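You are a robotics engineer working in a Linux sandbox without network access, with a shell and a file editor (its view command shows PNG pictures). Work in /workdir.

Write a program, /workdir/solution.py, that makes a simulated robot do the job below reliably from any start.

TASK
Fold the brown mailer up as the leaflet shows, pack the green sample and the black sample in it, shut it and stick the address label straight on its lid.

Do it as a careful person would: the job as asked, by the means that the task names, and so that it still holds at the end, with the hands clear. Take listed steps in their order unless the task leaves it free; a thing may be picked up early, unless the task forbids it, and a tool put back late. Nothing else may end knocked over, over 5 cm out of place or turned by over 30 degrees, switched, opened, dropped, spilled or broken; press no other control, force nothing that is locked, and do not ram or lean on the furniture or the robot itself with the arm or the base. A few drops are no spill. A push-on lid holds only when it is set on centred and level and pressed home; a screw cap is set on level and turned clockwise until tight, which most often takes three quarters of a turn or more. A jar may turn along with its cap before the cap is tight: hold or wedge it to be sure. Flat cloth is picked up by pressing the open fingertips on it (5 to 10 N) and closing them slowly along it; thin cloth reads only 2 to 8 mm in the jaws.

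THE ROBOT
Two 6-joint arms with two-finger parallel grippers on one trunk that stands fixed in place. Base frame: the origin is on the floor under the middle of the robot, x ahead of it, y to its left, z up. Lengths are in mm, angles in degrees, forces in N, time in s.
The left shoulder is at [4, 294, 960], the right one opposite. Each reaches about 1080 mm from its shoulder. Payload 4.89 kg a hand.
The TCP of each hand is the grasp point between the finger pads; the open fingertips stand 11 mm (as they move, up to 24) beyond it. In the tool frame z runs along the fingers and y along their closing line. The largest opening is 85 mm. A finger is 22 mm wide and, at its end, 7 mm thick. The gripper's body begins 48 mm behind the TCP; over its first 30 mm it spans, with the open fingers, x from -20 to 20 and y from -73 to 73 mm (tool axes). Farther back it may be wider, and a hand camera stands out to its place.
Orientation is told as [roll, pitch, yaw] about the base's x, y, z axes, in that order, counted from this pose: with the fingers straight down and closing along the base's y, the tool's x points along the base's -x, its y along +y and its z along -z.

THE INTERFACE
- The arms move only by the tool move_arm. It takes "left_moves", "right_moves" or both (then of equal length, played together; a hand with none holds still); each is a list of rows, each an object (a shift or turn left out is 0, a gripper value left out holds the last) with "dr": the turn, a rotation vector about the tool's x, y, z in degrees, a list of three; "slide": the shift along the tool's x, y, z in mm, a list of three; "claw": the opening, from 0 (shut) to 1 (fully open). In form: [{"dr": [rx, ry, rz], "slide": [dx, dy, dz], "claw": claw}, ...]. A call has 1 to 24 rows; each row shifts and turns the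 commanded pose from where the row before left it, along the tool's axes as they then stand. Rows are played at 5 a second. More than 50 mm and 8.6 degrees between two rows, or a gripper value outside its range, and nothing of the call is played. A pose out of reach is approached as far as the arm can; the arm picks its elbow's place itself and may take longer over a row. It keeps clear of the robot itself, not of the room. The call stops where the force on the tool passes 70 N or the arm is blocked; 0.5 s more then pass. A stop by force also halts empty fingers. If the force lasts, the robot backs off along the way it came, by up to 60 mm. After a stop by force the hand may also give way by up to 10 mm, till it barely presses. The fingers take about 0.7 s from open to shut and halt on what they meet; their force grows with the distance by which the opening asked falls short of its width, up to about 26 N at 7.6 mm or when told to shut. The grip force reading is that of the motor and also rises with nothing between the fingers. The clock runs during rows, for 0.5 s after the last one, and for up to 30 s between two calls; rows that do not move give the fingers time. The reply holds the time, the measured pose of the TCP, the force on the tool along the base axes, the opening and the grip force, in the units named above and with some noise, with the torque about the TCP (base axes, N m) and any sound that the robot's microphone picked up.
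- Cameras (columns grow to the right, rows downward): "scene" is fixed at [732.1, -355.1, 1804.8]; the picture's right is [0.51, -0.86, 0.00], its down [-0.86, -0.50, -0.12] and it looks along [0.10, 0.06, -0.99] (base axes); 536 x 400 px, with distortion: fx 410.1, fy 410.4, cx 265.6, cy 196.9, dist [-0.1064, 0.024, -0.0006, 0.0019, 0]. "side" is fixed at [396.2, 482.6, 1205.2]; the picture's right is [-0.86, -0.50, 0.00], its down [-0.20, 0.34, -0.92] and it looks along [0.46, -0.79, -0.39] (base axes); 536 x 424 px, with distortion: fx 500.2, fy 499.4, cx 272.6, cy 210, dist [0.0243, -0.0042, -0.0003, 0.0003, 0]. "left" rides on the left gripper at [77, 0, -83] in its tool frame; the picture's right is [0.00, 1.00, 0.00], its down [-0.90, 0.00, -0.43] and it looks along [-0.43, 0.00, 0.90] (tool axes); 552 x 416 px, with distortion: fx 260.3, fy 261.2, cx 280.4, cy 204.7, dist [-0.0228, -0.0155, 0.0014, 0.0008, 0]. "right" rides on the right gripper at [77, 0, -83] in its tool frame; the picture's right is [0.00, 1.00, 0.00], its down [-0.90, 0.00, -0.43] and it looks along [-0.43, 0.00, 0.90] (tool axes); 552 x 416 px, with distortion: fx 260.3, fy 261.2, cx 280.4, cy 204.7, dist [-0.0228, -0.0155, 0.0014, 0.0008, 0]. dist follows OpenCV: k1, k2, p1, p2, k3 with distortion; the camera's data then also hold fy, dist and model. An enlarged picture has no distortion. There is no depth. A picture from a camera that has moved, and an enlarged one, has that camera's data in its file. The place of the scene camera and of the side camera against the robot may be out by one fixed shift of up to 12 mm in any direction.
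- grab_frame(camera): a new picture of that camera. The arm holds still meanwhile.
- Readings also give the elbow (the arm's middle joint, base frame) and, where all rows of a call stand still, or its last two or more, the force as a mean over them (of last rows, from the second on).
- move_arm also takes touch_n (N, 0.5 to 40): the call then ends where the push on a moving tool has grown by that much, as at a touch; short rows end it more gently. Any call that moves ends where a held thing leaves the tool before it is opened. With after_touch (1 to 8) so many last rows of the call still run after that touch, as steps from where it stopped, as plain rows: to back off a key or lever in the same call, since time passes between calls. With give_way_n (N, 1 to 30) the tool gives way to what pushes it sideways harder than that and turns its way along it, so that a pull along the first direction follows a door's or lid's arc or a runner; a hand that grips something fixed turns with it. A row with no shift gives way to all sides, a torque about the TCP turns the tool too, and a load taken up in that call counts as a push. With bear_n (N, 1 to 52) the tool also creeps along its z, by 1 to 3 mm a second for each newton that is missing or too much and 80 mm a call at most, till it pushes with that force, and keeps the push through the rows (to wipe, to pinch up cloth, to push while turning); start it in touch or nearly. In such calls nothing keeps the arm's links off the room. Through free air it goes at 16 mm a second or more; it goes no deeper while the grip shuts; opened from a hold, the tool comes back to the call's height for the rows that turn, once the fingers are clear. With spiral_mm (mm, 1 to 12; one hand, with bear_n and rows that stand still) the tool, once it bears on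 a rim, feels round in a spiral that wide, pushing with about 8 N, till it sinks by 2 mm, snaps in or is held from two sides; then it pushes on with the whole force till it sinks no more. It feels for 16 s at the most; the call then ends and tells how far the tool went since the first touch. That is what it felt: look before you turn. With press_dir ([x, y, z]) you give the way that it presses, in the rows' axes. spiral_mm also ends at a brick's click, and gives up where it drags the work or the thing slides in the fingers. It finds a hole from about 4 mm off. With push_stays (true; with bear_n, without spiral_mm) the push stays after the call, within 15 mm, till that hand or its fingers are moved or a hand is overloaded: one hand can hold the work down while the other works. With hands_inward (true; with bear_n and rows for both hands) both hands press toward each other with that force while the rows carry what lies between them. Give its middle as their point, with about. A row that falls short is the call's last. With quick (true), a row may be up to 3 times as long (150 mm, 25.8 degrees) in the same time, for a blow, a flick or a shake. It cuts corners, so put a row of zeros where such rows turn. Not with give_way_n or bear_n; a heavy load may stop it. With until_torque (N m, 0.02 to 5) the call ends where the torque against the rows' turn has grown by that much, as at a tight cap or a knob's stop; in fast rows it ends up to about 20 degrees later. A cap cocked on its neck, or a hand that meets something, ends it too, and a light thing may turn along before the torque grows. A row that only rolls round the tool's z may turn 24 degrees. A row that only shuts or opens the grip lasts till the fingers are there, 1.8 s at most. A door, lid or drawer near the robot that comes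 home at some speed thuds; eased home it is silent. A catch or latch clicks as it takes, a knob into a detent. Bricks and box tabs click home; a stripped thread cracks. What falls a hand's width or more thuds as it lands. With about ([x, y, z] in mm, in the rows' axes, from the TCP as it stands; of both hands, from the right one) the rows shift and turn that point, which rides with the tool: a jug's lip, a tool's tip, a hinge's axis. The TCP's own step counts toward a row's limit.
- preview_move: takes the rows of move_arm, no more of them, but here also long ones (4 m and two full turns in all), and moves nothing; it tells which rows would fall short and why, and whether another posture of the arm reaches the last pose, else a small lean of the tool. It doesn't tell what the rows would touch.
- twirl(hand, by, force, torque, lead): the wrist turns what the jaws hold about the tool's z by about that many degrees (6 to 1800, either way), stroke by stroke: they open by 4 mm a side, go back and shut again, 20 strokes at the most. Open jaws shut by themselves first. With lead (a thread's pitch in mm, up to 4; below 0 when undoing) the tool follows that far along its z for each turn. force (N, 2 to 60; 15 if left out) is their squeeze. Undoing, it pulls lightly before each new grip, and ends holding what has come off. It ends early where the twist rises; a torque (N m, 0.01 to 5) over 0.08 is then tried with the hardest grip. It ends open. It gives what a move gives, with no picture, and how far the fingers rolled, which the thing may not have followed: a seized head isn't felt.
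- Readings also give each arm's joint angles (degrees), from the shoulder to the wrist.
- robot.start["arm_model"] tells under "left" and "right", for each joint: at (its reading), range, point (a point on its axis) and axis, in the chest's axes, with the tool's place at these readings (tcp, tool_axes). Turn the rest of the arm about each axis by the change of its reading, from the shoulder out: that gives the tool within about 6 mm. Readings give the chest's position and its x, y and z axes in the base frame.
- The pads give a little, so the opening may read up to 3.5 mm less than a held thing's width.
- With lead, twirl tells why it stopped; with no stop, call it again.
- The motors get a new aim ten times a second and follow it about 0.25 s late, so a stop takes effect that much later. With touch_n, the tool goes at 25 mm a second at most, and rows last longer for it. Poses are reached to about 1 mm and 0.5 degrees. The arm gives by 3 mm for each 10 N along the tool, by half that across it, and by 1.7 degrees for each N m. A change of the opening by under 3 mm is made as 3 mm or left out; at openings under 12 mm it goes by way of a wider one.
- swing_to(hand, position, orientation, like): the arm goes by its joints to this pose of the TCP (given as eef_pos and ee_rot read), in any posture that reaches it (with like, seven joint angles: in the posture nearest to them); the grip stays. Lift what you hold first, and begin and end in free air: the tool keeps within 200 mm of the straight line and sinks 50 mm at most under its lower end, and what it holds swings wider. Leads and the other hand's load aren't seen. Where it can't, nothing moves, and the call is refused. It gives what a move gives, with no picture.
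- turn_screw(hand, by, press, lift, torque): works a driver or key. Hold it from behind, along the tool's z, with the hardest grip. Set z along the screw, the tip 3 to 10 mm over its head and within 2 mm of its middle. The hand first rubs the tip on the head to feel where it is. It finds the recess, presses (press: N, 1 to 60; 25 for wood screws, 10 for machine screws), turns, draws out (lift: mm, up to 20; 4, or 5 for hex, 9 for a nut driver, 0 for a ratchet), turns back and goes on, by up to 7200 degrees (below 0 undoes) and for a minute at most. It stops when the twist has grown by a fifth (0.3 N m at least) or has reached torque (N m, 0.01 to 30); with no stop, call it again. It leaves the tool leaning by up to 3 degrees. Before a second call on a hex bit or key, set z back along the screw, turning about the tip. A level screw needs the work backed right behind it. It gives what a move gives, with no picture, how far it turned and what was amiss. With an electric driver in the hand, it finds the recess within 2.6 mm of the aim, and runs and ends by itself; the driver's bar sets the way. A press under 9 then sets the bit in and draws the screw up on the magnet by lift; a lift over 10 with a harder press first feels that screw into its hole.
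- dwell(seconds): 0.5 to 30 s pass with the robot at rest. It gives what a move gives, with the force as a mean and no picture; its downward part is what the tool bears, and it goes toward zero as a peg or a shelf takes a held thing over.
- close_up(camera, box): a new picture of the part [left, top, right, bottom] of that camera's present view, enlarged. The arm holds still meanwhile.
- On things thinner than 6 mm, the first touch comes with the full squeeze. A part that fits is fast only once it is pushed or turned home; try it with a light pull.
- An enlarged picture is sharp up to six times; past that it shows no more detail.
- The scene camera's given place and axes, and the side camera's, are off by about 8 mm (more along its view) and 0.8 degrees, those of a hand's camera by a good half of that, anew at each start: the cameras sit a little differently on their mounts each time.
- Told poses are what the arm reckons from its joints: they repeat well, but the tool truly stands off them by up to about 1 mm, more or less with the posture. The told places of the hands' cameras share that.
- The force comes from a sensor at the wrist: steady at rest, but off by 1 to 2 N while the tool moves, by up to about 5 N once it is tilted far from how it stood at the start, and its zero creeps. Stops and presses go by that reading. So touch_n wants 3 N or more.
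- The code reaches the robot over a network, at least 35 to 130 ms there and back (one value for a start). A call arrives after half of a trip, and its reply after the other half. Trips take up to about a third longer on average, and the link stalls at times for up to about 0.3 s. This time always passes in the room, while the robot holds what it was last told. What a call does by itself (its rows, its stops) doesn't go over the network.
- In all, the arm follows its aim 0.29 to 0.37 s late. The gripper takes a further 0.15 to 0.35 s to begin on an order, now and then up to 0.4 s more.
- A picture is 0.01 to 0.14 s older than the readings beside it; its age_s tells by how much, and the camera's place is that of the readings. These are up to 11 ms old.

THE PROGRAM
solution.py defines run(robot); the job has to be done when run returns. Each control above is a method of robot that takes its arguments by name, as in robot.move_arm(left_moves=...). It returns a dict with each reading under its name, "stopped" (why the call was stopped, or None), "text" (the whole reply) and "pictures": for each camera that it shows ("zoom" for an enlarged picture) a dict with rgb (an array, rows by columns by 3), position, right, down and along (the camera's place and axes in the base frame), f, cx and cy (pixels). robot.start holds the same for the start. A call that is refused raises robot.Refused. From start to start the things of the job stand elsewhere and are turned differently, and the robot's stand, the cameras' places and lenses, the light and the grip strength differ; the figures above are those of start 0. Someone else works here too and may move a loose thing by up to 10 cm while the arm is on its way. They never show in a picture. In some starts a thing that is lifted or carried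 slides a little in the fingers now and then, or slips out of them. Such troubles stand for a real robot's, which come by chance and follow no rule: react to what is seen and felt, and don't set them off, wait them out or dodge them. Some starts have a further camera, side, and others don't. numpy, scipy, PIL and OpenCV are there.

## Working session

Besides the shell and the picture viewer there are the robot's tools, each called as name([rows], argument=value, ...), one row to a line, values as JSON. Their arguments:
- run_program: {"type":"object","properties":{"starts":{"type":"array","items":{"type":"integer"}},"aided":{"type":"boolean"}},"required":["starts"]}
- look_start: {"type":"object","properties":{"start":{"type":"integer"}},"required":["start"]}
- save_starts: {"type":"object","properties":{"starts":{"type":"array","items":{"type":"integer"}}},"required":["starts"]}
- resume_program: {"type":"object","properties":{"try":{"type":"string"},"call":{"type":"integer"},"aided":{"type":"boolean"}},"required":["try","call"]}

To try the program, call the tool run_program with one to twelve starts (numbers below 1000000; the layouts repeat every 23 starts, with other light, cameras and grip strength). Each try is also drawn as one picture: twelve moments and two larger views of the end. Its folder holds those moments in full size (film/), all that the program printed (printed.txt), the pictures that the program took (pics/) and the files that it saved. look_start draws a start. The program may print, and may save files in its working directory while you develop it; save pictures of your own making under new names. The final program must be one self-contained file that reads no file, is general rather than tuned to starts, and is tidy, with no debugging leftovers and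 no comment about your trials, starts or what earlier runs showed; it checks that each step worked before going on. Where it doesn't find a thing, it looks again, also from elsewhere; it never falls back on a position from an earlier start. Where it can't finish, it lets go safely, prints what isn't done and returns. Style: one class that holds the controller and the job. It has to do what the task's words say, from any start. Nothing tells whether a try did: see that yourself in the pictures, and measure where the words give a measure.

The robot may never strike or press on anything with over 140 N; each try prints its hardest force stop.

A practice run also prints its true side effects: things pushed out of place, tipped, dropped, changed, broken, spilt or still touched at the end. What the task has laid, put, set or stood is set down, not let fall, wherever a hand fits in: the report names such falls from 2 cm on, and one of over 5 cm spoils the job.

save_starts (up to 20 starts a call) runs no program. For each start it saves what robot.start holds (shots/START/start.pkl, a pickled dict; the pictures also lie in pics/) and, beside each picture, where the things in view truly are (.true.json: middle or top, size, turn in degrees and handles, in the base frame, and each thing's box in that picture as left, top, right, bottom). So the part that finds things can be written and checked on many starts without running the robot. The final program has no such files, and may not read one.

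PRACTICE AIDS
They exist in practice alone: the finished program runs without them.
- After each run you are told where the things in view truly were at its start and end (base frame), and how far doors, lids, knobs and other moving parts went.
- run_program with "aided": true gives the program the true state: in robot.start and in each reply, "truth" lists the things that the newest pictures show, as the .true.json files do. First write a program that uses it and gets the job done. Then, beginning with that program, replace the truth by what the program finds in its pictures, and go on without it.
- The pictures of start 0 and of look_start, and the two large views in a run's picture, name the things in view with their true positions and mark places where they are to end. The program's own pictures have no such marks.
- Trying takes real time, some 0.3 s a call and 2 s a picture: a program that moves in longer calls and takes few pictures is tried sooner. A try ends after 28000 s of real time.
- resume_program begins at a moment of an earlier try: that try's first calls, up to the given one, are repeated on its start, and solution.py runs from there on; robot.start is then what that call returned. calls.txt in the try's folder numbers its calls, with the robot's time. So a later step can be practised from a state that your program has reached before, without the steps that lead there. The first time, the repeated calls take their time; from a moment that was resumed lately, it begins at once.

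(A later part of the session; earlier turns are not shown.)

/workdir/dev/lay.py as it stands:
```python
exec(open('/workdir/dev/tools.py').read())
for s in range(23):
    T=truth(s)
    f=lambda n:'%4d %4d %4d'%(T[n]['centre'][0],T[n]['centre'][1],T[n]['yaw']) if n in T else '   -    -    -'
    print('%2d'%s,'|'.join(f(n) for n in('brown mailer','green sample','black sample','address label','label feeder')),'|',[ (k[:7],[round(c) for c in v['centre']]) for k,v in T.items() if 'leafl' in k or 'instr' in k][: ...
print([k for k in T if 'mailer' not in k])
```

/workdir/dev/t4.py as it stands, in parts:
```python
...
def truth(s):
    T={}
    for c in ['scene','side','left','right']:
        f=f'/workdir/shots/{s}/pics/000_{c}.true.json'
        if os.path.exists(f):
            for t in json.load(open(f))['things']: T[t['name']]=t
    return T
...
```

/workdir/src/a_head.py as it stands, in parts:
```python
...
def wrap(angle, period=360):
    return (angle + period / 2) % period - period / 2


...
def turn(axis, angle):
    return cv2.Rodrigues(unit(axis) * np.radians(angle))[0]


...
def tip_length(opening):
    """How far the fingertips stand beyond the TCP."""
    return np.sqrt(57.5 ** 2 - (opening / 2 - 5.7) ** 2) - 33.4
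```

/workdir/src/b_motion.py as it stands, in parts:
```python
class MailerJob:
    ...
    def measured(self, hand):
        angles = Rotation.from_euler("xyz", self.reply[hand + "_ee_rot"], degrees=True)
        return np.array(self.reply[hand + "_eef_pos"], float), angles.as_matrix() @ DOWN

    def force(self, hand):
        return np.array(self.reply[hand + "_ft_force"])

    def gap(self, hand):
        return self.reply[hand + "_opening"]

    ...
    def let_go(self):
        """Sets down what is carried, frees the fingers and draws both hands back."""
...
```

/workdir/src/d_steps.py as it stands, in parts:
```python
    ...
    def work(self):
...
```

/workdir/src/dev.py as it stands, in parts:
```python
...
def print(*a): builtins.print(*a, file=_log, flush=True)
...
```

```bash
cd /workdir; cat src/d_steps.py | sed -n 420,600p; cat src/dev.py; cat dev/mk.py; cat dev/L.sh; cat src/x.py
```

```text
        point, axes = self.seize_tuck(side)
        self.nudge(holder, -3 * Z, wait=1)
        self.go(hand, ((side * 200, 75, 150), slant, 0), (push(0)[0] + 20 * Y, slant))
        self.go(hand, *map(push, np.linspace(0, 170, 14)), wait=14)
        self.go(hand, *map(push, (135, 110, 90, 70)), ((side * 180, -10, 150), slant))
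        self.go(holder, (point, axes), (point, axes, 40), wait=4)
        self.go(holder, (point - 70 * axes[:, 2], axes), ((-side * 190, 30, 230), axes))

    @staticmethod
    def on_lid(angle, down=0.0, out=0.0):
        """A point of the lid at a hinge angle: down from its crease with the tuck flap, and out from its mid-plane."""
        return (0, 41.5, 60.5) + turn(X, angle) @ (0, out, 79.5 - down)

    def crease_tuck(self):
        def bent(lid, angle, out=0):
            return self.on_lid(lid) + turn(X, angle) @ (point - self.on_lid(0) - out * axes[:, 2]) - 2 * Z, turn(X, angle) @ axes

        point, axes = self.seize_tuck(1)
        for lid, angle in ((-12, 20), (-22, 45), (-28, 65), (-30, 85)):
            self.go("left", bent(lid, angle), step=10, wait=1)
        self.call("dwell", seconds=3)
        self.go("left", bent(-22, 65), bent(-12, 57), step=10, wait=1)
        self.go("left", bent(-12, 57) + (30,), wait=4)
        self.go("left", bent(-12, 57, 60))

    def shut_lid(self):
        """Pushes the lid forward, pinches the tuck flap in, carries it behind the front wall and presses the lid home."""
        def behind(lid, down, tilt, opening):
            axes = aim(-turn(X, -tilt) @ Z, X)
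            return self.on_lid(lid, down, 1.45) - turn(X, -tilt) @ Y * opening / 2, axes, opening

        def pinch(lid, tuck, down, up):
            low, high = self.on_lid(lid, down, 1.45), self.on_lid(lid) + turn(X, lid + tuck) @ (0, 1.45, up)
            return (low + high) / 2, aim(np.cross(low - high, X), X), min(np.linalg.norm(low - high), 85)

        self.bring(60, -90, 15)
        holder, spot = lean(-1, 19, 0, -X), np.array([-90, -5, 60.5])
        self.go("left", ((-170, -20, 140), holder, 40), (spot + (-8, 0, 25), holder), wait=1)
        self.confirm()
        self.bear("left", spot, holder, 28)
        point, axes, _ = behind(-15, 18, 20, 85)
        self.go("right", ((170, 0, 240), axes, 85), (point + 80 * Z, axes), (point, axes))
        self.go("right", behind(0, 20, 20, 85), behind(20, 20, 24, 85), behind(42, 20, 26, 85), step=12, wait=1)
        for pose in ((42, 55, 24, 42), (42, 80, 30, 40), (42, 100, 35, 38), (40, 120, 35, 35),
                     (48, 122, 35, 32), (56, 118, 35, 28), (64, 112, 35, 24)):
            self.go("right", pinch(*pose), step=6, wait=3)
        self.go("right", behind(64, 35, 0, 80), wait=3)
        for lid in (72, 82, 88, 92, 96):
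            self.go("right", behind(lid, 30, 0, 80), step=5, wait=2)
        self.call("dwell", seconds=4)
        self.nudge("right", 15 * Z, step=4)
        self.nudge("right", 100 * Z)
        self.go("left", (spot + 8 * Z, holder), (spot + (-70, 0, 60), holder), step=15)

    # ------------------------------------------------------------------ the label

    @staticmethod
    def label_axes(pitch):
        """The hand's axes for a pinch on the label's left end, in the label's frame."""
        fall = cos(pitch) * X - sin(pitch) * Z
        return aim(cos(36) * fall + sin(36) * Y, sin(36) * fall - cos(36) * Y)

    def peel(self):
        label, axes, point = self.find_label(), self.label_axes(36), np.array([-29.5, -10, 2])
        self.move("left", ((520, 250, 1000), DOWN))
        views = []
        for shift in (100 * Z - 60 * axes[:, 2], np.array([-25, -45, 40])):
            self.move("right", *self.placed(label, (point + shift, axes, 28)), wait=2)
            views.append(self.picture("right"))
            label = self.fit(views, self.search(views[-1], label, 12, 4), {**POSE, "z": 0.7})
            if self.match(views, label) < 0.6:
                raise RuntimeError("the label has been moved")
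        for shift, opening, step, wait in (((-15, -30, 0), 28, 20, 0), ((0, 0, 0), 28, 10, 2), ((0, 0, 0), 13, 10, 3), ((1, 0, 7), 13, 3, 1),
                                           ((1, 0, 8), 0, 3, 5), ((8, 0, 35), 0, 4, 2), ((15, 0, 90), 0, 10, 0)):
            self.move("right", *self.placed(label, (point + shift, axes, opening)), step=step, wait=wait)

    def stick_label(self):
        """Lowers the label's free end on the lid, holds it there with the other hand, lets go and presses it on."""
        axes, presser = self.label_axes(30), aim((0.15, -0.12, -1), X)
        self.bring(60, -90, 15)
        self.peel()
        self.go("right", ((2, -10, 131), axes), step=20, wait=4)
        expected = dict(self.box, kind="label", z=126)
        expected["x"], expected["y"], _ = self.placed(self.box, (31.5 * X, DOWN))[0][0]
        view = self.overhead(expected, 70)
        label = self.fit([view], self.search(view, expected, 40, 40), POSE)
        if self.match([view], label, 4) < 0.5:
            raise RuntimeError("the label isn't in the fingers")
        twist = wrap(expected["yaw"] - label["yaw"], 180)
        origin = self.middle(expected) - turn(Z, twist) @ (self.middle(label) - self.middle(self.box))
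        frame = dict(self.box, x=origin[0], y=origin[1], yaw=self.box["yaw"] + twist)
        self.move("right", *self.placed(frame, ((2, -10, 110), axes)), step=10)
        self.move("right", *self.placed(frame, *(((62.5 - np.sqrt(71.5 ** 2 - z ** 2), -10, 61 + z), axes) for z in (42, 30, 16))), step=3, wait=2)
        self.go("left", ((-120, 60, 240), presser, 0), ((20, 20, 200), presser), ((42, 0, 72), presser))
        self.go("left", ((42, 0, 53), presser), step=4, wait=2)
        self.move("right", (None, None, 10), wait=4)
        back = -unit(self.command["right"][1][:, 2] * (1, 1, 0))
        self.nudge("right", 12 * back, step=2)
        self.nudge("right", 25 * back, step=5)
        self.nudge("right", (-40, 0, 60))
        self.move("right", self.aside("right"))
        last = 42
        for u in (57, 25, 5, -12):
            self.go("left", ((last, 0, 68), presser), ((u, 0, 68), presser), step=10)
            self.go("left", ((u, 0, 53), presser), step=4, wait=3)
            last = u
        self.nudge("left", 100 * Z, step=20)

    def label_on_lid(self):
        """The label, if it is seen on the lid."""
        view = self.overhead(self.box, 20)
        label = self.fit([view], self.search(view, dict(self.box, kind="label", z=61), 60, 88), POSE)
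        return label if self.match([view], label, 4) > 0.6 and self.cover([view], label) > 1500 else None

    # ------------------------------------------------------------------ the job

    def survey(self):
        self.box = self.find(self.box, 320, 180)
        self.calibrate(1)

    def lay_out(self):
        self.locate()
        self.bring(70, 90, 11)
        self.calibrate(1, -1)

    def steps(self):
        """The job's steps, in the leaflet's order."""
        def fold(action, slack, **angles):
            return lambda: self.fold(action, angles, slack)

        def sided(side, **angles):
            return {f"{HAND[side]} {name.replace('_', ' ')}": angle for name, angle in angles.items()}

        yield "find the blank", lambda: self.insist("Finding the blank", self.survey)
        yield "make room", self.make_room
        yield "lay the blank out", lambda: self.insist("Laying the blank out", self.lay_out)
        yield "back wall", fold(lambda: self.raise_wall(70, 90), 11, **{"back wall": 80})
        yield "front wall", fold(lambda: self.raise_wall(58, -90), 12, **{"front wall": 82})
        for side in (1, -1):
            yield HAND[side] + " ears", fold(lambda: self.fold_ears(side), 30, **sided(side, front_ear=87, back_ear=87))
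        for side in (-1, 1):
            yield HAND[side] + " outer wall", fold(lambda: self.raise_outer_wall(side), 12, **sided(side, outer_wall=46))
        for side in (1, -1):
            yield HAND[side] + " inner wall", fold(lambda: self.roll_inner_wall(side), 20, **sided(side, outer_wall=90, wall_top=84, inner_wall=95))
            self.shape["front wall"] = 90
        yield "back wall upright", fold(self.right_back_wall, 4, **{"back wall": 90})
        for kind in SAMPLES:
            yield "pack the " + kind, lambda: self.attempt("Packing the " + kind, lambda: self.pack(kind), lambda: self.in_box(kind), self.locate)
        for side in (-1, 1):
            yield HAND[side] + " wing", fold(lambda: self.fold_wing(side), 8, **sided(side, lid_wing=95))
        yield "tuck flap", fold(self.crease_tuck, 15, **{"tuck flap": 55})
        yield "shut the lid", fold(self.shut_lid, 5, **{"lid": 91, "tuck flap": 88})
        yield "stick the label on", lambda: self.attempt("Sticking the label on", self.stick_label, self.label_on_lid, self.locate)

    def work(self):
        steps = self.steps()
        for name, step in steps:
            try:
                step()
            except (RuntimeError, self.robot.Refused) as trouble:
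                print(f"Giving up: {trouble}. Not done: " + ", ".join([name] + [rest for rest, _ in steps]) + ".")
                return self.let_go()
        print("The mailer is folded, packed, shut and labelled.")


def run(robot):
    MailerJob(robot).work()


# ================= development only =================
import builtins, pickle, os, traceback
_log = open('log.txt', 'w')
np.set_printoptions(precision=1, suppress=True, linewidth=200)
def print(*a): builtins.print(*a, file=_log, flush=True)
def short(k): return ''.join(w[0] for w in k.split()).upper() + ('t' if k.endswith('top') else '')
class Dev(MailerJob):
    def __init__(s, robot):
        s.truth = {}; s.seen = {}; s.n = 0; s.kept = []; s.fresh = {}
        if RESUME:
            pics = {c: robot.grab_frame(camera=c)['pictures'][c] for c in ('scene', 'left', 'right')}
            s.n = RESUME['n'] + 3
            rep = robot.dwell(seconds=.5); s.n += 1
            robot.start.update({k: v for k, v in rep.items() if k != 'pictures'}); robot.start['pictures'] = pics; robot.start.setdefault('arm_model', RESUME['arm_model'])
        super().__init__(robot); s.take(robot.start)
        if RESUME:
            for k in ('box', 'shape', 'table', 'edge', 'mount', 'grey', 'opening'): setattr(s, k, RESUME[k])
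    def take(s, rep):
        if rep.get('truth'):
            t = rep['truth']; t = t['things'] if isinstance(t, dict) else t
            s.seen = {x['name'].replace('brown mailer ', ''): x for x in t}; s.truth.update(s.seen); s.fresh.update(s.seen)
    def call(s, control, **k):
        rep = super().call(control, **k); s.take(rep); s.n += 1
        extra = [l for l in rep['text'].split('\n') if l and not l.startswith(('t:', 'left_', 'right_', 'chest', 'truth', 'stopped:')) and 'joints allow' not in l]
        if extra and control != 'close_up': print('    #%d text:' % s.n, ' | '.join(extra)[:170])
        if control == 'move_arm':
            f = {h[0]: s.force(h).round().tolist() for h in HAND.values() if h + '_moves' in k}
            if VERBOSE: print('    #%d' % s.n, f, [s.gap(h) for h in HAND.values()], s.tr() if VERBOSE > 1 else '')
        return rep
    def tr(s):
        m = s.truth.get('brown mailer')
        if not m: return ''
        return '[%d %d %d y%d t%d] ' % (*m['centre'], m['yaw'], m['tilt']) + ' '.join('%s=%.0f' % (short(k), v['now']) for k, v in sorted(s.seen.items()) if 'now' in v and abs(v['now']) > 3)
    def picture(s, camera, points=None):
        v = super().picture(camera, points); s.kept.append({k: v[k] for k in ('camera', 'rgb', 'f', 'centre', 'position', 'robot', 'axes')}); s.kept[-1]['n'] = s.n; return v
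    def state(s): return dict(n=s.n, box=dict(s.box), shape=dict(s.shape), table=s.table, edge=s.edge, mount=dict(s.mount), grey=dict(s.grey), opening=dict(s.opening), arm_model=s.robot.start['arm_model'])
    def keep(s, tag, st, **more):
        os.makedirs('v', exist_ok=True)
        pickle.dump(dict(views=s.kept, state=st, after=s.state(), truth=dict(s.truth), **more), open('v/%04d_%s.pkl' % (s.n, tag), 'wb')); s.kept = []
    def err(s, t, name):
        m = s.truth.get(name)
        return 'err(%.1f %.1f %.1f)' % (t['x'] - m['centre'][0], t['y'] - m['centre'][1], wrap(t['yaw'] - m['yaw'], 180)) if m else ''
    def match(s, views, thing, within=2.0):
        s.last_match = super().match(views, thing, within); return s.last_match
    def locate(s, doubts=()):
        s.stand_aside(); s.kept = []; s.fresh = {}; st = s.state()
        try: super().locate(doubts)
        finally:
            b = s.box; s.keep('locate', st, doubts=dict(doubts))
            tt = lambda k: s.fresh.get(k, {}).get('now')
            print('  #%d t%.0f locate' % (s.n, s.reply['t']), 'd%.0f y%.0f yaw%.1f' % (b['x'] - s.edge, b['y'], wrap(b['yaw'])), s.err(b, 'brown mailer'), 'm%.2f' % s.last_match,
                  ' '.join('%s=%.0f' % (short(k), b[k]) + ('/%.0f' % tt(k) if tt(k) is not None else '') for k in HINGES if k in doubts or k in('back wall','front wall') or (tt(k) is not None and abs(tt(k) - b[k]) > 6)))
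    def confirm(s):
        s.kept = []; st = s.state()
        try: super().confirm()
        except RuntimeError: print('  #%d confirm FAILED m%.2f' % (s.n, s.last_match), s.err(s.box, 'brown mailer')); s.keep('confirm', st); raise
        if s.last_match < .65: print('  #%d confirm m%.2f' % (s.n, s.last_match), s.err(s.box, 'brown mailer')); s.keep('confirm', st)
    def calibrate(s, *sides):
        s.kept = []; st = s.state()
        try: super().calibrate(*sides)
        finally: print('  #%d calibrate' % s.n, s.err(s.box, 'brown mailer'), 'm%.2f table %.1f edge %.0f' % (s.last_match, s.table, s.edge)); s.keep('cal', st)
    def pick(s, hand, sample, axes, width):
        r = super().pick(hand, sample, axes, width); print('  #%d pick' % s.n, hand, sample['kind'], 'at %.0f %.0f' % (r['x'], r['y']), 'tilt %.0f' % np.degrees(np.arccos(-axes[2, 2])), s.err(r, sample['kind']), 'gap', s.gap(hand)); return r
    def steps(s):
        skip = bool(RESUME)
        for name, step in super().steps():
            if skip and name != RESUME['step']:
                keep = dict(s.shape); continue
            if skip: s.shape = dict(RESUME['shape'])
            skip = False
            if name == STOP: return
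            pickle.dump(dict(s.state(), step=name), open('state_%s.pkl' % name.replace(' ', '_'), 'wb'))
            print('== #%d t%.0f %s' % (s.n, s.reply['t'], name)); s.kept = []
            yield name, step
def run(robot):
    try: Dev(robot).work()
    except Exception: print(traceback.format_exc())
"""mk.py [final] | [stop=STEP] [v=N] [from=RUN:STEP]"""
import sys,pickle,base64,glob
a=dict(x.split('=',1) if '=' in x else (x,1) for x in sys.argv[1:])
src=''.join(open('/workdir/src/'+f).read() for f in('a_head.py','a2_model.py','b_motion.py','c_vision.py','d_steps.py'))
if 'final' not in a:
    src+=open('/workdir/src/dev.py').read()+'STOP=%r\nVERBOSE=%d\n'%(a.get('stop'),int(a.get('v',0)))
    if 'from' in a:
        r,st=a['from'].split(':');d=glob.glob('/workdir/runs/'+r+'*')[0];b=open(d+'/state_%s.pkl'%st.replace(' ','_'),'rb').read()
        src+='import base64\nRESUME=pickle.loads(base64.b64decode(%r))\n'%base64.b64encode(b);print('resume',d.split('/')[-1],'call',pickle.loads(b)['n'])
    else: src+='RESUME=None\n'
    if 'x' in a: src+=open('/workdir/src/x.py').read()
open('/workdir/solution.py','w').write(src);compile(src,'s','exec')
#!/bin/bash
# L.sh [run prefix] : logs of the newest run
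cd /workdir; n=${1:-$(ls runs | tail -1 | cut -c1-3)}
for d in runs/$n*; do echo "######## $d $(tail -1 $d/calls.txt)"; cat $d/log.txt; done; date +%T
def run(robot):
    s=Dev(robot)
    s.stand_aside();print(s.reply['right_joint angles'],s.reply['left_joint angles'])
    s.picture('scene',np.array([[x,y,730.] for x in(540,1050) for y in(180,-850)]))
    T=np.array(s.truth['brown mailer']['centre'],float);T+=turn(Z,s.truth['brown mailer']['yaw'])@[0,50,0]
    s.picture('scene',T+np.array([[x,y,0] for x in(-200,200) for y in(-200,200)]))
    s.picture('left');s.picture('right')
    for hand,views in(('right',((5,180,-50),(30,180,0),(25,130,50))),):
        for tilt,az,roll in views:
            d=-np.array([sin(tilt)*cos(az),sin(tilt)*sin(az),cos(tilt)])
            R=aim(d,-X)@turn(Z,roll)
            try: s.move(hand,(T-d*250,R),wait=1)
            except RuntimeError as e: print(e)
            print(hand,s.reply[hand+'_joint angles']);s.picture(hand)
        s.stand_aside()
    pickle.dump(s.views,open('views.pkl','wb'))
```

```bash
cd /workdir; python3 dev/lay.py; ls runs | tail -8; cat dev/kin.py; cat dev/off.py
```

```text
 0  731 -270  -95| 933   70   49| 907  -84  -73| 939 -631  -89|   -    -    - | []
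 1  774 -383   65| 696   44  -57| 935 -135 -139| 852 -631  -58|   -    -    - | []
 2  756 -356  138| 716  -15  151| 745 -147  175| 672 -696  -67|   -    -    - | []
 3  736 -434  -88| 653 -154   96| 792 -169    9| 792 -656 -122|   -    -    - | []
 4  830 -401   80| 839   83   87| 783 -138  -15| 849 -677  -78|   -    -    - | []
 5  706 -347  -92| 873  -79   87| 730  -11  -19| 797 -633 -121|   -    -    - | []
 6  763 -319    1| 685  -26    8| 801    6  -56| 827 -690  -67|   -    -    - | []
 7  767 -244   94| 772   64 -127| 960   65   86| 754 -678 -103|   -    -    - | []
 8  717 -356  -85| 701  -55   19| 822  -68   64| 788 -587  -75|   -    -    - | []
 9  760 -276 -106| 929 -112   70| 705    8   11| 812 -618  -74| 873 -601  -74 | []
10  718 -495 -103| 739  -46  -80| 752 -189   66| 855 -661 -113|   -    -    - | []
11  754 -308  -82| 649 -127   98| 887  -84  -21| 742 -653  -73| 803 -635  -73 | []
12  759 -317 -124| 871  -80 -157| 719  -83  -22| 854 -602 -127|   -    -    - | []
13  807 -414 -128| 829   34   30| 827 -195  -42| 869 -633 -115|   -    -    - | []
14  769 -366 -118| 835   38  161| 781 -118  -36| 848 -677  -72| 908 -658  -72 | []
15  723 -459 -101| 676 -246    6| 705  -75  -22| 760 -758  -73|   -    -    - | []
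16  683 -422 -100| 686  -98  -13| 819 -140  154| 773 -638  -88|   -    -    - | []
17  738 -375 -111| 809 -106  -87| 692  -13   30| 836 -619 -122|   -    -    - | []
18  692 -381  -98| 773   -3  119| 900 -126 -124| 728 -676  -61| 784 -646  -61 | []
19  732 -298   67| 799   75    1| 932   37  160| 809 -570  -59|   -    -    - | []
20  719 -304 -103| 843   79 -107| 900 -104 -148| 788 -671  -68| 847 -647  -68 | []
21  757 -318  -72| 891  -32   10| 960 -127  152| 886 -549 -112|   -    -    - | []
22  757 -310 -113| 784   19  168| 886  -68  -62| 666 -687 -110| 725 -709 -110 | []
['green sample', 'black sample', 'address label', 'label feeder']
040_start33
040_start36
040_start41
041_start26
041_start27
041_start29
041_start33
041_start44
import os;os.chdir('/tmp')
exec(open('/workdir/dev/base.py').read());print=builtins.print
d=pickle.load(open('/workdir/shots/19/start.pkl','rb'))
A={h:Arm(d['arm_model'][h],np.array(d['chest position'])) for h in('left','right')}
X_,Y_,Z_=np.eye(3)
def t(h,tip,R,name='',L=24):
    a=A[h];p=np.array(tip)-L*R[:,2];q=a.at.copy();p0,R0=a.fk(q)[:2]
    rv=Rot.from_matrix(R0.T@R).as_rotvec()
    for k in np.linspace(0,1,12): q,e=a.ik(p0+(p-p0)*k,R0@Rot.from_rotvec(rv*k).as_matrix(),q)
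    P=a.fk(q)[2]
    print(name,h,q,'err %.0f'%e,'OUT' if ((q<a.lim[:,0])|(q>a.lim[:,1])).any() else '','w1',P[3].round(),'w2',P[4].round())
"""offline harness: J() gives a job object with no robot"""
import pickle,glob,sys,cv2,time,os,json
os.chdir('/workdir');sys.path.insert(0,'/workdir/tmp');from mont import mont
src=''.join(open('/workdir/src/'+f).read() for f in('a_head.py','a2_model.py','b_motion.py','c_vision.py','d_steps.py') if os.path.exists('/workdir/src/'+f))
exec(src)
np.set_printoptions(precision=1,suppress=True,linewidth=200)
class FakeStart:
    start=pickle.load(open('/workdir/shots/19/start.pkl','rb'))
def J(): return MailerJob(FakeStart)
FLAT={**{n:0. for n in HINGES},'kind':'mailer','x':780.,'y':-300.,'z':0.,'yaw':-90.}
def overlay(j,v,state,k=2,reach=3,im=None):
    if im is None: im=cv2.resize(np.ascontiguousarray(v['rgb'][:,:,::-1]),None,fx=k,fy=k,interpolation=cv2.INTER_CUBIC)
    idx,face,px,n,off,found=j.outline(v,state,reach)
    for p,o,f in zip(px,off,found): cv2.circle(im,tuple(((p+.5)*k*4-2).astype(int)),2*k+1,(0,255,0) if f and abs(o)<1 else (0,255,255) if f else (0,0,255),-1,cv2.LINE_AA,2)
    return im
def tile(ims,cols,out='tmp/a.png'):
    h=max(i.shape[0] for i in ims);w=max(i.shape[1] for i in ims)
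    M=np.zeros((-(-len(ims)//cols)*h,cols*w,3),np.uint8)
    for k,im in enumerate(ims): M[k//cols*h:k//cols*h+im.shape[0],k%cols*w:k%cols*w+im.shape[1]]=im
    cv2.imwrite(out,M)
```

View /workdir/start0/pics/000_scene.png

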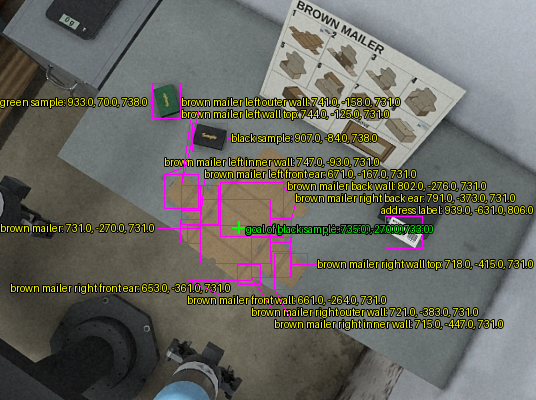

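```bash
cd /workdir; for r in 26 27 29 33 44; do echo "#### $r"; grep -v "as much as was asked" runs/041_start$r/log.txt | cut -c1-150 | head -32; done
```

```text
#### 26
== #0 t0 find the blank
  #12 calibrate err(-1.2 -1.0 0.0) m0.97 table 730.0 edge 594
== #12 t13 make room
Moving the green sample aside: the green sample has been moved
  #32 pick left green sample at 677 -80 tilt 0 err(-0.8 1.2 0.5) gap 53.8
Moving the black sample aside: the black sample has been moved
Moving the black sample aside: the black sample has been moved
Moving the black sample aside: the black sample has been moved
Moving the black sample aside: the black sample has been moved
Moving the black sample aside: the black sample has been moved
== #73 t99 lay the blank out
== #73 t99 back wall
== #73 t99 front wall
Giving up: Moving the black sample aside failed. Not done: make room, lay the blank out, back wall, front wall.
#### 27
== #0 t0 find the blank
  #12 calibrate err(0.2 0.1 0.3) m0.91 table 730.0 edge 643
== #12 t13 make room
  #23 pick left green sample at 835 80 tilt 0 err(-1.0 -3.3 0.6) gap 54.4
  #38 pick left black sample at 777 -133 tilt 12 err(-7.1 3.6 0.3) gap 54.0
== #43 t56 lay the blank out
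  #47 t59 locate d187 y-401 yaw80.3 err(0.3 -0.1 0.3) m0.94 FW=-0 BW=0/-0
Moving the mailer: the blank didn't follow the fingers
  #70 t89 locate d166 y-362 yaw82.7 err(0.1 0.1 0.7) m0.92 FW=-0 BW=0/-0
  #91 t120 locate d69 y-148 yaw89.4 err(-1.9 0.8 0.4) m0.91 FW=-1 BW=-1
  #108 calibrate err(-0.7 -0.1 0.2) m0.92 table 729.8 edge 647
== #108 t142 back wall
  #128 t183 locate d68 y-149 yaw88.7 err(-0.2 -0.0 -0.3) m0.97 FW=-1 BW=83
== #128 t183 front wall
  #132 confirm FAILED m0.58 err(-36.2 -52.0 -0.3)
Moving the mailer: the mailer has been moved
  #138 t194 locate d104 y-97 yaw89.2 err(-0.5 0.2 0.2) m0.97 FW=-0 BW=82/84
  #142 confirm FAILED m0.86 err(-1.5 -18.8 4.2)
Moving the mailer: the mailer has been moved
  #148 t206 locate d105 y-78 yaw85.0 err(0.2 0.2 -0.0) m0.95 FW=-0 BW=82/84
  #152 confirm FAILED m0.25 err(-38.8 -52.8 -2.0)
Moving the mailer: the mailer has been moved
  #158 t218 locate d144 y-25 yaw87.1 err(-0.4 1.2 0.1) m0.96 FW=0 BW=82/84
    #159 text: right hand out of reach, approached as far as the arm can: row 17 (row 17: joint 3 at its end (1 is at the shoulder); short by 27.0 mm 
Moving the mailer: a pose was out of reach
    #160 text: right hand out of reach, approached as far as the arm can: row 2 (row 2: joint 3 at its end (1 is at the shoulder); short by 23.0 mm an
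Drawing the right hand back: a pose was out of reach
  #164 t228 locate d147 y-5 yaw83.5 err(0.1 1.2 -0.5) m0.96 FW=0 BW=76/76
    #165 text: right hand out of reach, approached as far as the arm can: row 17 (row 17: joint 3 at its end (1 is at the shoulder); short by 11.0 mm 
Moving the mailer: a pose was out of reach
    #166 text: right hand out of reach, approached as far as the arm can: row 2 (row 2: joint 3 at its end (1 is at the shoulder); short by 22.0 mm an
Drawing the right hand back: a pose was out of reach
#### 29
== #0 t0 find the blank
  #12 calibrate err(1.2 1.0 0.4) m0.95 table 730.0 edge 599
== #12 t13 make room
  #23 pick left black sample at 804 7 tilt 0 err(0.6 -1.3 -0.1) gap 54.0
  #38 pick left green sample at 686 -23 tilt 0 err(1.6 1.2 -0.6) gap 54.0
== #43 t57 lay the blank out
  #47 t60 locate d165 y-318 yaw1.4 err(1.3 0.8 0.4) m0.95 FW=-0/0 BW=-0/-0
Moving the mailer: the blank didn't follow the fingers
  #70 t91 locate d152 y-146 yaw56.7 err(0.7 1.5 0.7) m0.94 FW=0 BW=-0/0
Moving the mailer: the blank didn't follow the fingers
  #90 t119 locate d90 y-148 yaw56.4 err(1.2 1.4 0.4) m0.88 FW=-0 BW=-1/-0
  #111 t146 locate d71 y-151 yaw89.8 err(0.9 1.8 -0.2) m0.91 FW=0 BW=-1
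  #128 calibrate err(0.4 1.6 -0.3) m0.91 table 730.0 edge 598
== #128 t168 back wall
  #149 t212 locate d72 y-152 yaw89.1 err(0.5 0.4 0.1) m0.95 FW=0 BW=80 L=9/1
== #149 t212 front wall
  #153 confirm FAILED m0.83 err(-18.5 -40.6 0.1)
Moving the mailer: the mailer has been moved
  #159 t224 locate d92 y-110 yaw89.6 err(0.5 1.3 0.6) m0.94 FW=1 BW=81/86 L=9/2 RLW=7/0
  #163 confirm FAILED m0.82 err(-3.5 -9.7 0.6)
Moving the mailer: the mailer has been moved
  #169 t236 locate d95 y-99 yaw88.8 err(0.2 0.8 -0.2) m0.94 FW=1 BW=80/86 L=9/2 RLW=6/0
  #191 t267 locate d55 y-151 yaw-90.3 err(0.4 1.3 -0.3) m0.93 FW=-1 BW=78
  #213 t310 locate d57 y-151 yaw-90.9 err(0.3 0.2 0.1) m0.96 FW=80 BW=78 RFE=-3/-10 RBE=-2/-8 LFE=-3/-10
The mailer is folded, packed, shut and labelled.
#### 33
== #0 t0 find the blank
  #12 calibrate err(-0.2 0.2 0.3) m0.96 table 730.0 edge 597
== #12 t14 make room
  #23 pick left green sample at 743 -47 tilt 0 err(0.2 -2.1 -1.2) gap 54.5
  #38 pick right black sample at 752 -189 tilt 24 err(-0.5 0.3 -0.3) gap 54.0
== #43 t61 lay the blank out
  #47 t65 locate d121 y-495 yaw-102.7 err(-0.2 0.2 0.3) m0.97 FW=1/0 BW=-1/-0
  #69 t98 locate d70 y-150 yaw90.3 err(-0.1 1.7 0.3) m0.92 FW=-1 BW=-0
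  #86 calibrate err(0.1 -0.3 -0.1) m0.96 table 730.0 edge 598
== #86 t120 back wall
  #106 t162 locate d70 y-152 yaw89.3 err(0.3 -0.4 -0.7) m0.96 FW=-1 BW=79 RLW=7/0
== #106 t162 front wall
  #110 confirm FAILED m0.86 err(-12.7 -21.4 1.3)
Moving the mailer: the mailer has been moved
  #116 t174 locate d83 y-131 yaw88.0 err(0.5 -0.1 0.0) m0.95 FW=-1 BW=79 L=8/1 RLW=7/0
  #120 confirm FAILED m0.87 err(-11.5 -8.1 -1.0)
Moving the mailer: the mailer has been moved
  #126 t186 locate d95 y-124 yaw89.0 err(-0.4 -0.7 -0.0) m0.95 FW=-1 BW=81 RLW=6/0
  #130 confirm FAILED m0.86 err(-6.4 -6.7 -0.0)
Moving the mailer: the mailer has been moved
  #136 t198 locate d101 y-117 yaw89.1 err(0.5 -0.3 0.1) m0.95 FW=-1 BW=81/85 RLW=7/0
  #140 confirm FAILED m0.86 err(-6.5 -9.3 0.1)
Moving the mailer: the mailer has been moved
  #146 t210 locate d109 y-108 yaw88.5 err(0.7 -0.3 -0.5) m0.95 FW=-0 BW=81/85 RLW=6/0
  #150 confirm FAILED m0.86 err(-4.3 -8.3 0.5)
Moving the mailer: the mailer has been moved
  #156 t222 locate d114 y-101 yaw87.9 err(0.8 -0.5 -0.1) m0.95 FW=-1 BW=81/85 RLW=7/0
Folding the front wall: Moving the mailer failed
  #159 t222 locate d114 y-101 yaw87.9 err(0.7 -0.6 -0.1) m0.95 FW=-1 BW=81/85 RLW=7/0
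  #163 confirm FAILED m0.87 err(-5.3 -15.6 0.9)
Moving the mailer: the mailer has been moved
  #169 t234 locate d119 y-85 yaw86.2 err(0.3 -0.0 -0.8) m0.96 FW=-0 BW=81/85 RLW=7/0
#### 44
== #0 t0 find the blank
  #12 calibrate err(-0.0 0.1 0.2) m0.99 table 730.0 edge 648
== #12 t13 make room
  #23 pick right green sample at 893 -32 tilt 12 err(2.0 0.0 -0.2) gap 54.0
  #38 pick right black sample at 960 -128 tilt 35 err(0.7 0.3 0.0) gap 54.0
== #43 t60 lay the blank out
  #47 t65 locate d109 y-318 yaw-71.8 err(-0.1 -0.1 0.2) m0.94 FW=1/0 BW=-0/-0
Moving the mailer: the blank didn't follow the fingers
  #69 t94 locate d59 y-322 yaw-102.1 err(-0.6 -0.4 -0.1) m0.90 FW=-1/-0 BW=-1/-0
Moving the mailer: the blank didn't follow the fingers
  #91 t122 locate d35 y-319 yaw-115.0 err(-0.7 0.3 0.0) m0.93 FW=-0/0 BW=-0/-0
Moving the mailer: the blank didn't follow the fingers
  #113 t150 locate d20 y-313 yaw-122.9 err(-1.2 -0.3 0.1) m0.93 FW=-0/0 BW=0/-0
Moving the mailer: the blank didn't follow the fingers
  #135 t177 locate d8 y-312 yaw-127.2 err(-1.1 0.3 -0.2) m0.93 FW=-1/0 BW=0/-0
Moving the mailer: the blank didn't follow the fingers
  #157 t204 locate d0 y-309 yaw-130.4 err(-0.9 0.6 -0.4) m0.94 FW=-1/0 BW=0/-0
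Laying the blank out: Moving the mailer failed
  #160 t204 locate d0 y-309 yaw-130.4 err(-0.9 0.6 -0.4) m0.95 FW=-1/0 BW=0/-0
Moving the mailer: the blank didn't follow the fingers
  #182 t231 locate d-8 y-307 yaw-132.8 err(-0.7 0.5 0.2) m0.94 FW=-0/0 BW=0/-0
Moving the mailer: the blank didn't follow the fingers
  #204 t258 locate d-10 y-304 yaw-134.9 err(-1.2 -0.3 0.1) m0.93 FW=-0/0 BW=-0/-0
Moving the mailer: the blank didn't follow the fingers
  #226 t284 locate d-13 y-302 yaw-136.1 err(-0.5 -0.5 -0.1) m0.93 FW=-0/0 BW=-0/-0
Moving the mailer: the blank didn't follow the fingers
  #248 t310 locate d-14 y-301 yaw-137.3 err(-1.4 -0.2 -0.3) m0.92 FW=-0/0 BW=-0/-0
Moving the mailer: the blank didn't follow the fingers
  #270 t337 locate d-15 y-300 yaw-138.2 err(-0.5 0.0 -0.2) m0.91 FW=-0/0 BW=-0/-0
Laying the blank out: Moving the mailer failed
  #273 t337 locate d-15 y-300 yaw-138.1 err(-0.4 0.0 -0.1) m0.92 FW=-0/0 BW=-1/-0
Moving the mailer: the blank didn't follow the fingers
```

```bash
cd /workdir; ls runs/041_start29 runs/041_start29/v runs/041_start26/v; grep -n "fork\|def swing\|def steer" -A22 dev/m.py | head -120
```

```text
runs/041_start26/v:
0012_cal.pkl

runs/041_start29:
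calls.txt
film
film.png
log.txt
pics
printed.txt
solution.py
state_back_wall.pkl
state_find_the_blank.pkl
state_front_wall.pkl
state_lay_the_blank_out.pkl
state_make_room.pkl
v

runs/041_start29/v:
0012_cal.pkl
0047_locate.pkl
0070_locate.pkl
0090_locate.pkl
0111_locate.pkl
0128_cal.pkl
0149_locate.pkl
0153_confirm.pkl
0159_locate.pkl
0163_confirm.pkl
0169_locate.pkl
0191_locate.pkl
0213_locate.pkl
17:        def fork(o,M,u,z,op): return (o+M@np.array([side*u,0,z]),tool(-Z_,-side*M[:,0]),op)
18:        s.tips(h,[fork(s.o,s.M,188,60,85)])
19:        s.tips(h,[fork(s.o,s.M,188,10,85),fork(s.o,s.M,188,1,85)],step=20,hold=1);s.st(h,'down')
20:        s.tips(h,[fork(s.o,s.M,188,1.5,81),fork(s.o,s.M,188,1,77)],hold=3);s.st(h,'forked');s.angles()
21:        s.tips(h,[fork(s.o,s.M,180,.6,77)],step=4,hold=1);s.st(h,'wedged');s.angles()
22-        o,yaw=s.o,s.truth['brown mailer']['yaw']
23-        for x,y,a in poses:
24-            n=int(max(abs(a-yaw)/5,np.hypot(x-o[0],y-o[1])/12))+1
25:            s.tips(h,[fork(o+(np.array([x,y,TZ])-o)*t,rot('z',yaw+(a-yaw)*t),180,.6,77) for t in np.arange(1,n+1)/n],hold=1,step=30)
26-            o,yaw=np.array([x,y,TZ]),a;s.st(h,'moved');s.angles(str((x,y,a)))
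27-        M=rot('z',yaw)
28:        s.tips(h,[fork(o,M,181,1.5,85)],hold=3)
29:        s.tips(h,[fork(o,M,181,80,85)]);s.angles('released')
30-    def home(s,h):
31-        s.go(h,[520,200 if h=='left' else -450,980],DOWN)
32-    def press(s,h,P,R,F=38):
33-        s.tips(h,[(P+Z_*8,R,0)],hold=2);f0=s.force(h)
34-        s.tips(h,[(P-Z_*F/2.4+[-3,0,0],R)],step=6,hold=2);f=s.force(h)-f0
35-        s.by(h,[f[0]/3,f[1]/3,0],hold=2);s.st(h,'hold')
36-    def lean(s,side,l,fw=0,x=None):
37-        U,V=s.M[:,0],s.M[:,1]
38-        return tool(-side*U*np.tan(np.radians(l))+V*np.tan(np.radians(fw))-Z_,-V if x is None else x)
39-    def wall(s,back):
40-        s.look();sg=1 if back else -1
41-        A=-sg*s.M[:,1];B=-np.cross(Z_,A);H=s.W(0,sg*41.5,1.45)
42-        def push(th,b=50,r=47):
43-            ph=np.radians(np.clip(th-32,15,78));t=np.radians(th)
44-            R=tool(A*np.cos(ph)-Z_*np.sin(ph),-A*np.sin(ph)-Z_*np.cos(ph))
45-            d=-A*np.cos(t)+Z_*np.sin(t);n=A*np.sin(t)+Z_*np.cos(t)
46-            return H+B*b+d*r-n*1.45-R[:,0]*11,R,0
47-        def push(th,b=50,r=47):
48-            ph=np.radians(np.clip(th-32,15,78));t=np.radians(th)
49-            R=tool(A*np.cos(ph)-Z_*np.sin(ph),-A*np.sin(ph)-Z_*np.cos(ph))
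50-            d=-A*np.cos(t)+Z_*np.sin(t);n=A*np.sin(t)+Z_*np.cos(t)
51-            return H+B*b+d*r-n*1.45+R[:,0]*11,R,0
--
214:    def swing(s,h,p,R,seed):
215-        a=Arm(s.r.start['arm_model'][h],np.array(s.r.start['chest position'])) if 'arm_model' in s.r.start else None
216-        q=a.ik(p,R,seed)[0] if a else np.array(seed,float)
217-        rep=s.take(s.r.swing_to(hand=h,position=list(map(float,p)),orientation=Rot.from_matrix(R@DOWN).as_euler('xyz',degrees=True).tolist(),like=np.insert(q,2,0).tolist()))
218-        s.cmd[h]=(np.array(p,float),R);s.st(h,'swung');print(q,s.last[h+'_joint angles'],rep['stopped'])
219-    def peel(s,pitch=0,bite=12):
220-        h='right';l=s.truth['address label'];c=np.array(l['centre'],float);c[2]=805.5;Q=rot('z',l['yaw']+90);A=Q[:,0]
221-        R=Q@rot('y',pitch-90)@tool(-Z_,Y_);G=c-A*(20-bite)
222-        def show(t): s.st(h,t);s.zoom('side',c,140,t);s.pic(h,t+'h');print('   ',s.last[h+'_moment'],[(s.seen[k]['centre'],s.seen[k]['tilt']) for k in('address label','label feeder') if k in s.seen])
223-        s.swing(h,G-A*100+Z_*150,R,[-40,40,110,60,-50,-90])
224-        s.tips(h,[(G-A*50+Z_*50,R,26),(G-A*30,R,26)]);s.tips(h,[(G,R)],step=10,hold=2);show('a');print(s.last[h+'_joint angles'])
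225-        s.tips(h,[(G,R,12),(G,R,0)],hold=6);show('b')
226-        for d in (1,2,4,7,12,25):
227-            s.tips(h,[(G-A*d,R)],step=2,hold=2);show('p%d'%d)
```

```bash
cd /workdir
cat > src/x.py <<'E'
class Xp(Dev):
    on=False
    def steer(s,*a):
        s.on=True
        try: super().steer(*a)
        except RuntimeError as e: print(e)
        s.on=False; s.let_go(); raise SystemError
    def move(s,hand,*way,**o):
        if not s.on: return super().move(hand,*way,**o)
        for i in range(0,len(way),2):
            r=super().move(hand,*way[i:i+2],**o)
            m=s.truth['brown mailer'];b=dict(x=m['centre'][0],y=m['centre'][1],yaw=s.box['yaw']+wrap(m['yaw']-s.box['yaw'],180),z=0)
            p,R=s.measured(hand);p=p+R[:,2]*tip_length(s.gap(hand));Q=turn(Z,b['yaw']);l=Q.T@(p-[b['x'],b['y'],730]);R=Q.T@R
            print('   #%d blank %.0f %.0f %.1f fork'%(s.n,b['x'],b['y'],b['yaw']),l,'tw %.1f'%wrap(np.degrees(np.arctan2(R[1,0],R[0,0])),180),'gap',s.gap(hand),s.force(hand),r,s.table)
        return r
def run(robot):
    try: Xp(robot).work()
    except SystemError: pass
    except Exception: print(traceback.format_exc())
E
python3 dev/mk.py x; grep -n "" runs/041_start44/calls.txt | sed -n 48,70p | cut -c1-200
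```

```text
48:48 70.0 s move_arm
49:49 70.1 s close_up
50:50 70.1 s close_up
51:51 70.2 s close_up
52:52 71.4 s move_arm
53:53 73.2 s move_arm
54:54 75.1 s move_arm
55:55 76.4 s move_arm
56:56 78.9 s move_arm
57:57 83.0 s move_arm
58:58 87.8 s move_arm
59:59 87.8 s close_up
60:60 87.9 s close_up
61:61 88.0 s close_up
62:62 89.8 s move_arm
63:63 91.1 s move_arm
64:64 94.0 s move_arm
65:65 94.1 s close_up
66:66 94.1 s close_up
67:67 94.2 s close_up
68:68 94.5 s close_up
69:69 95.4 s close_up
70:70 99.7 s move_arm
```

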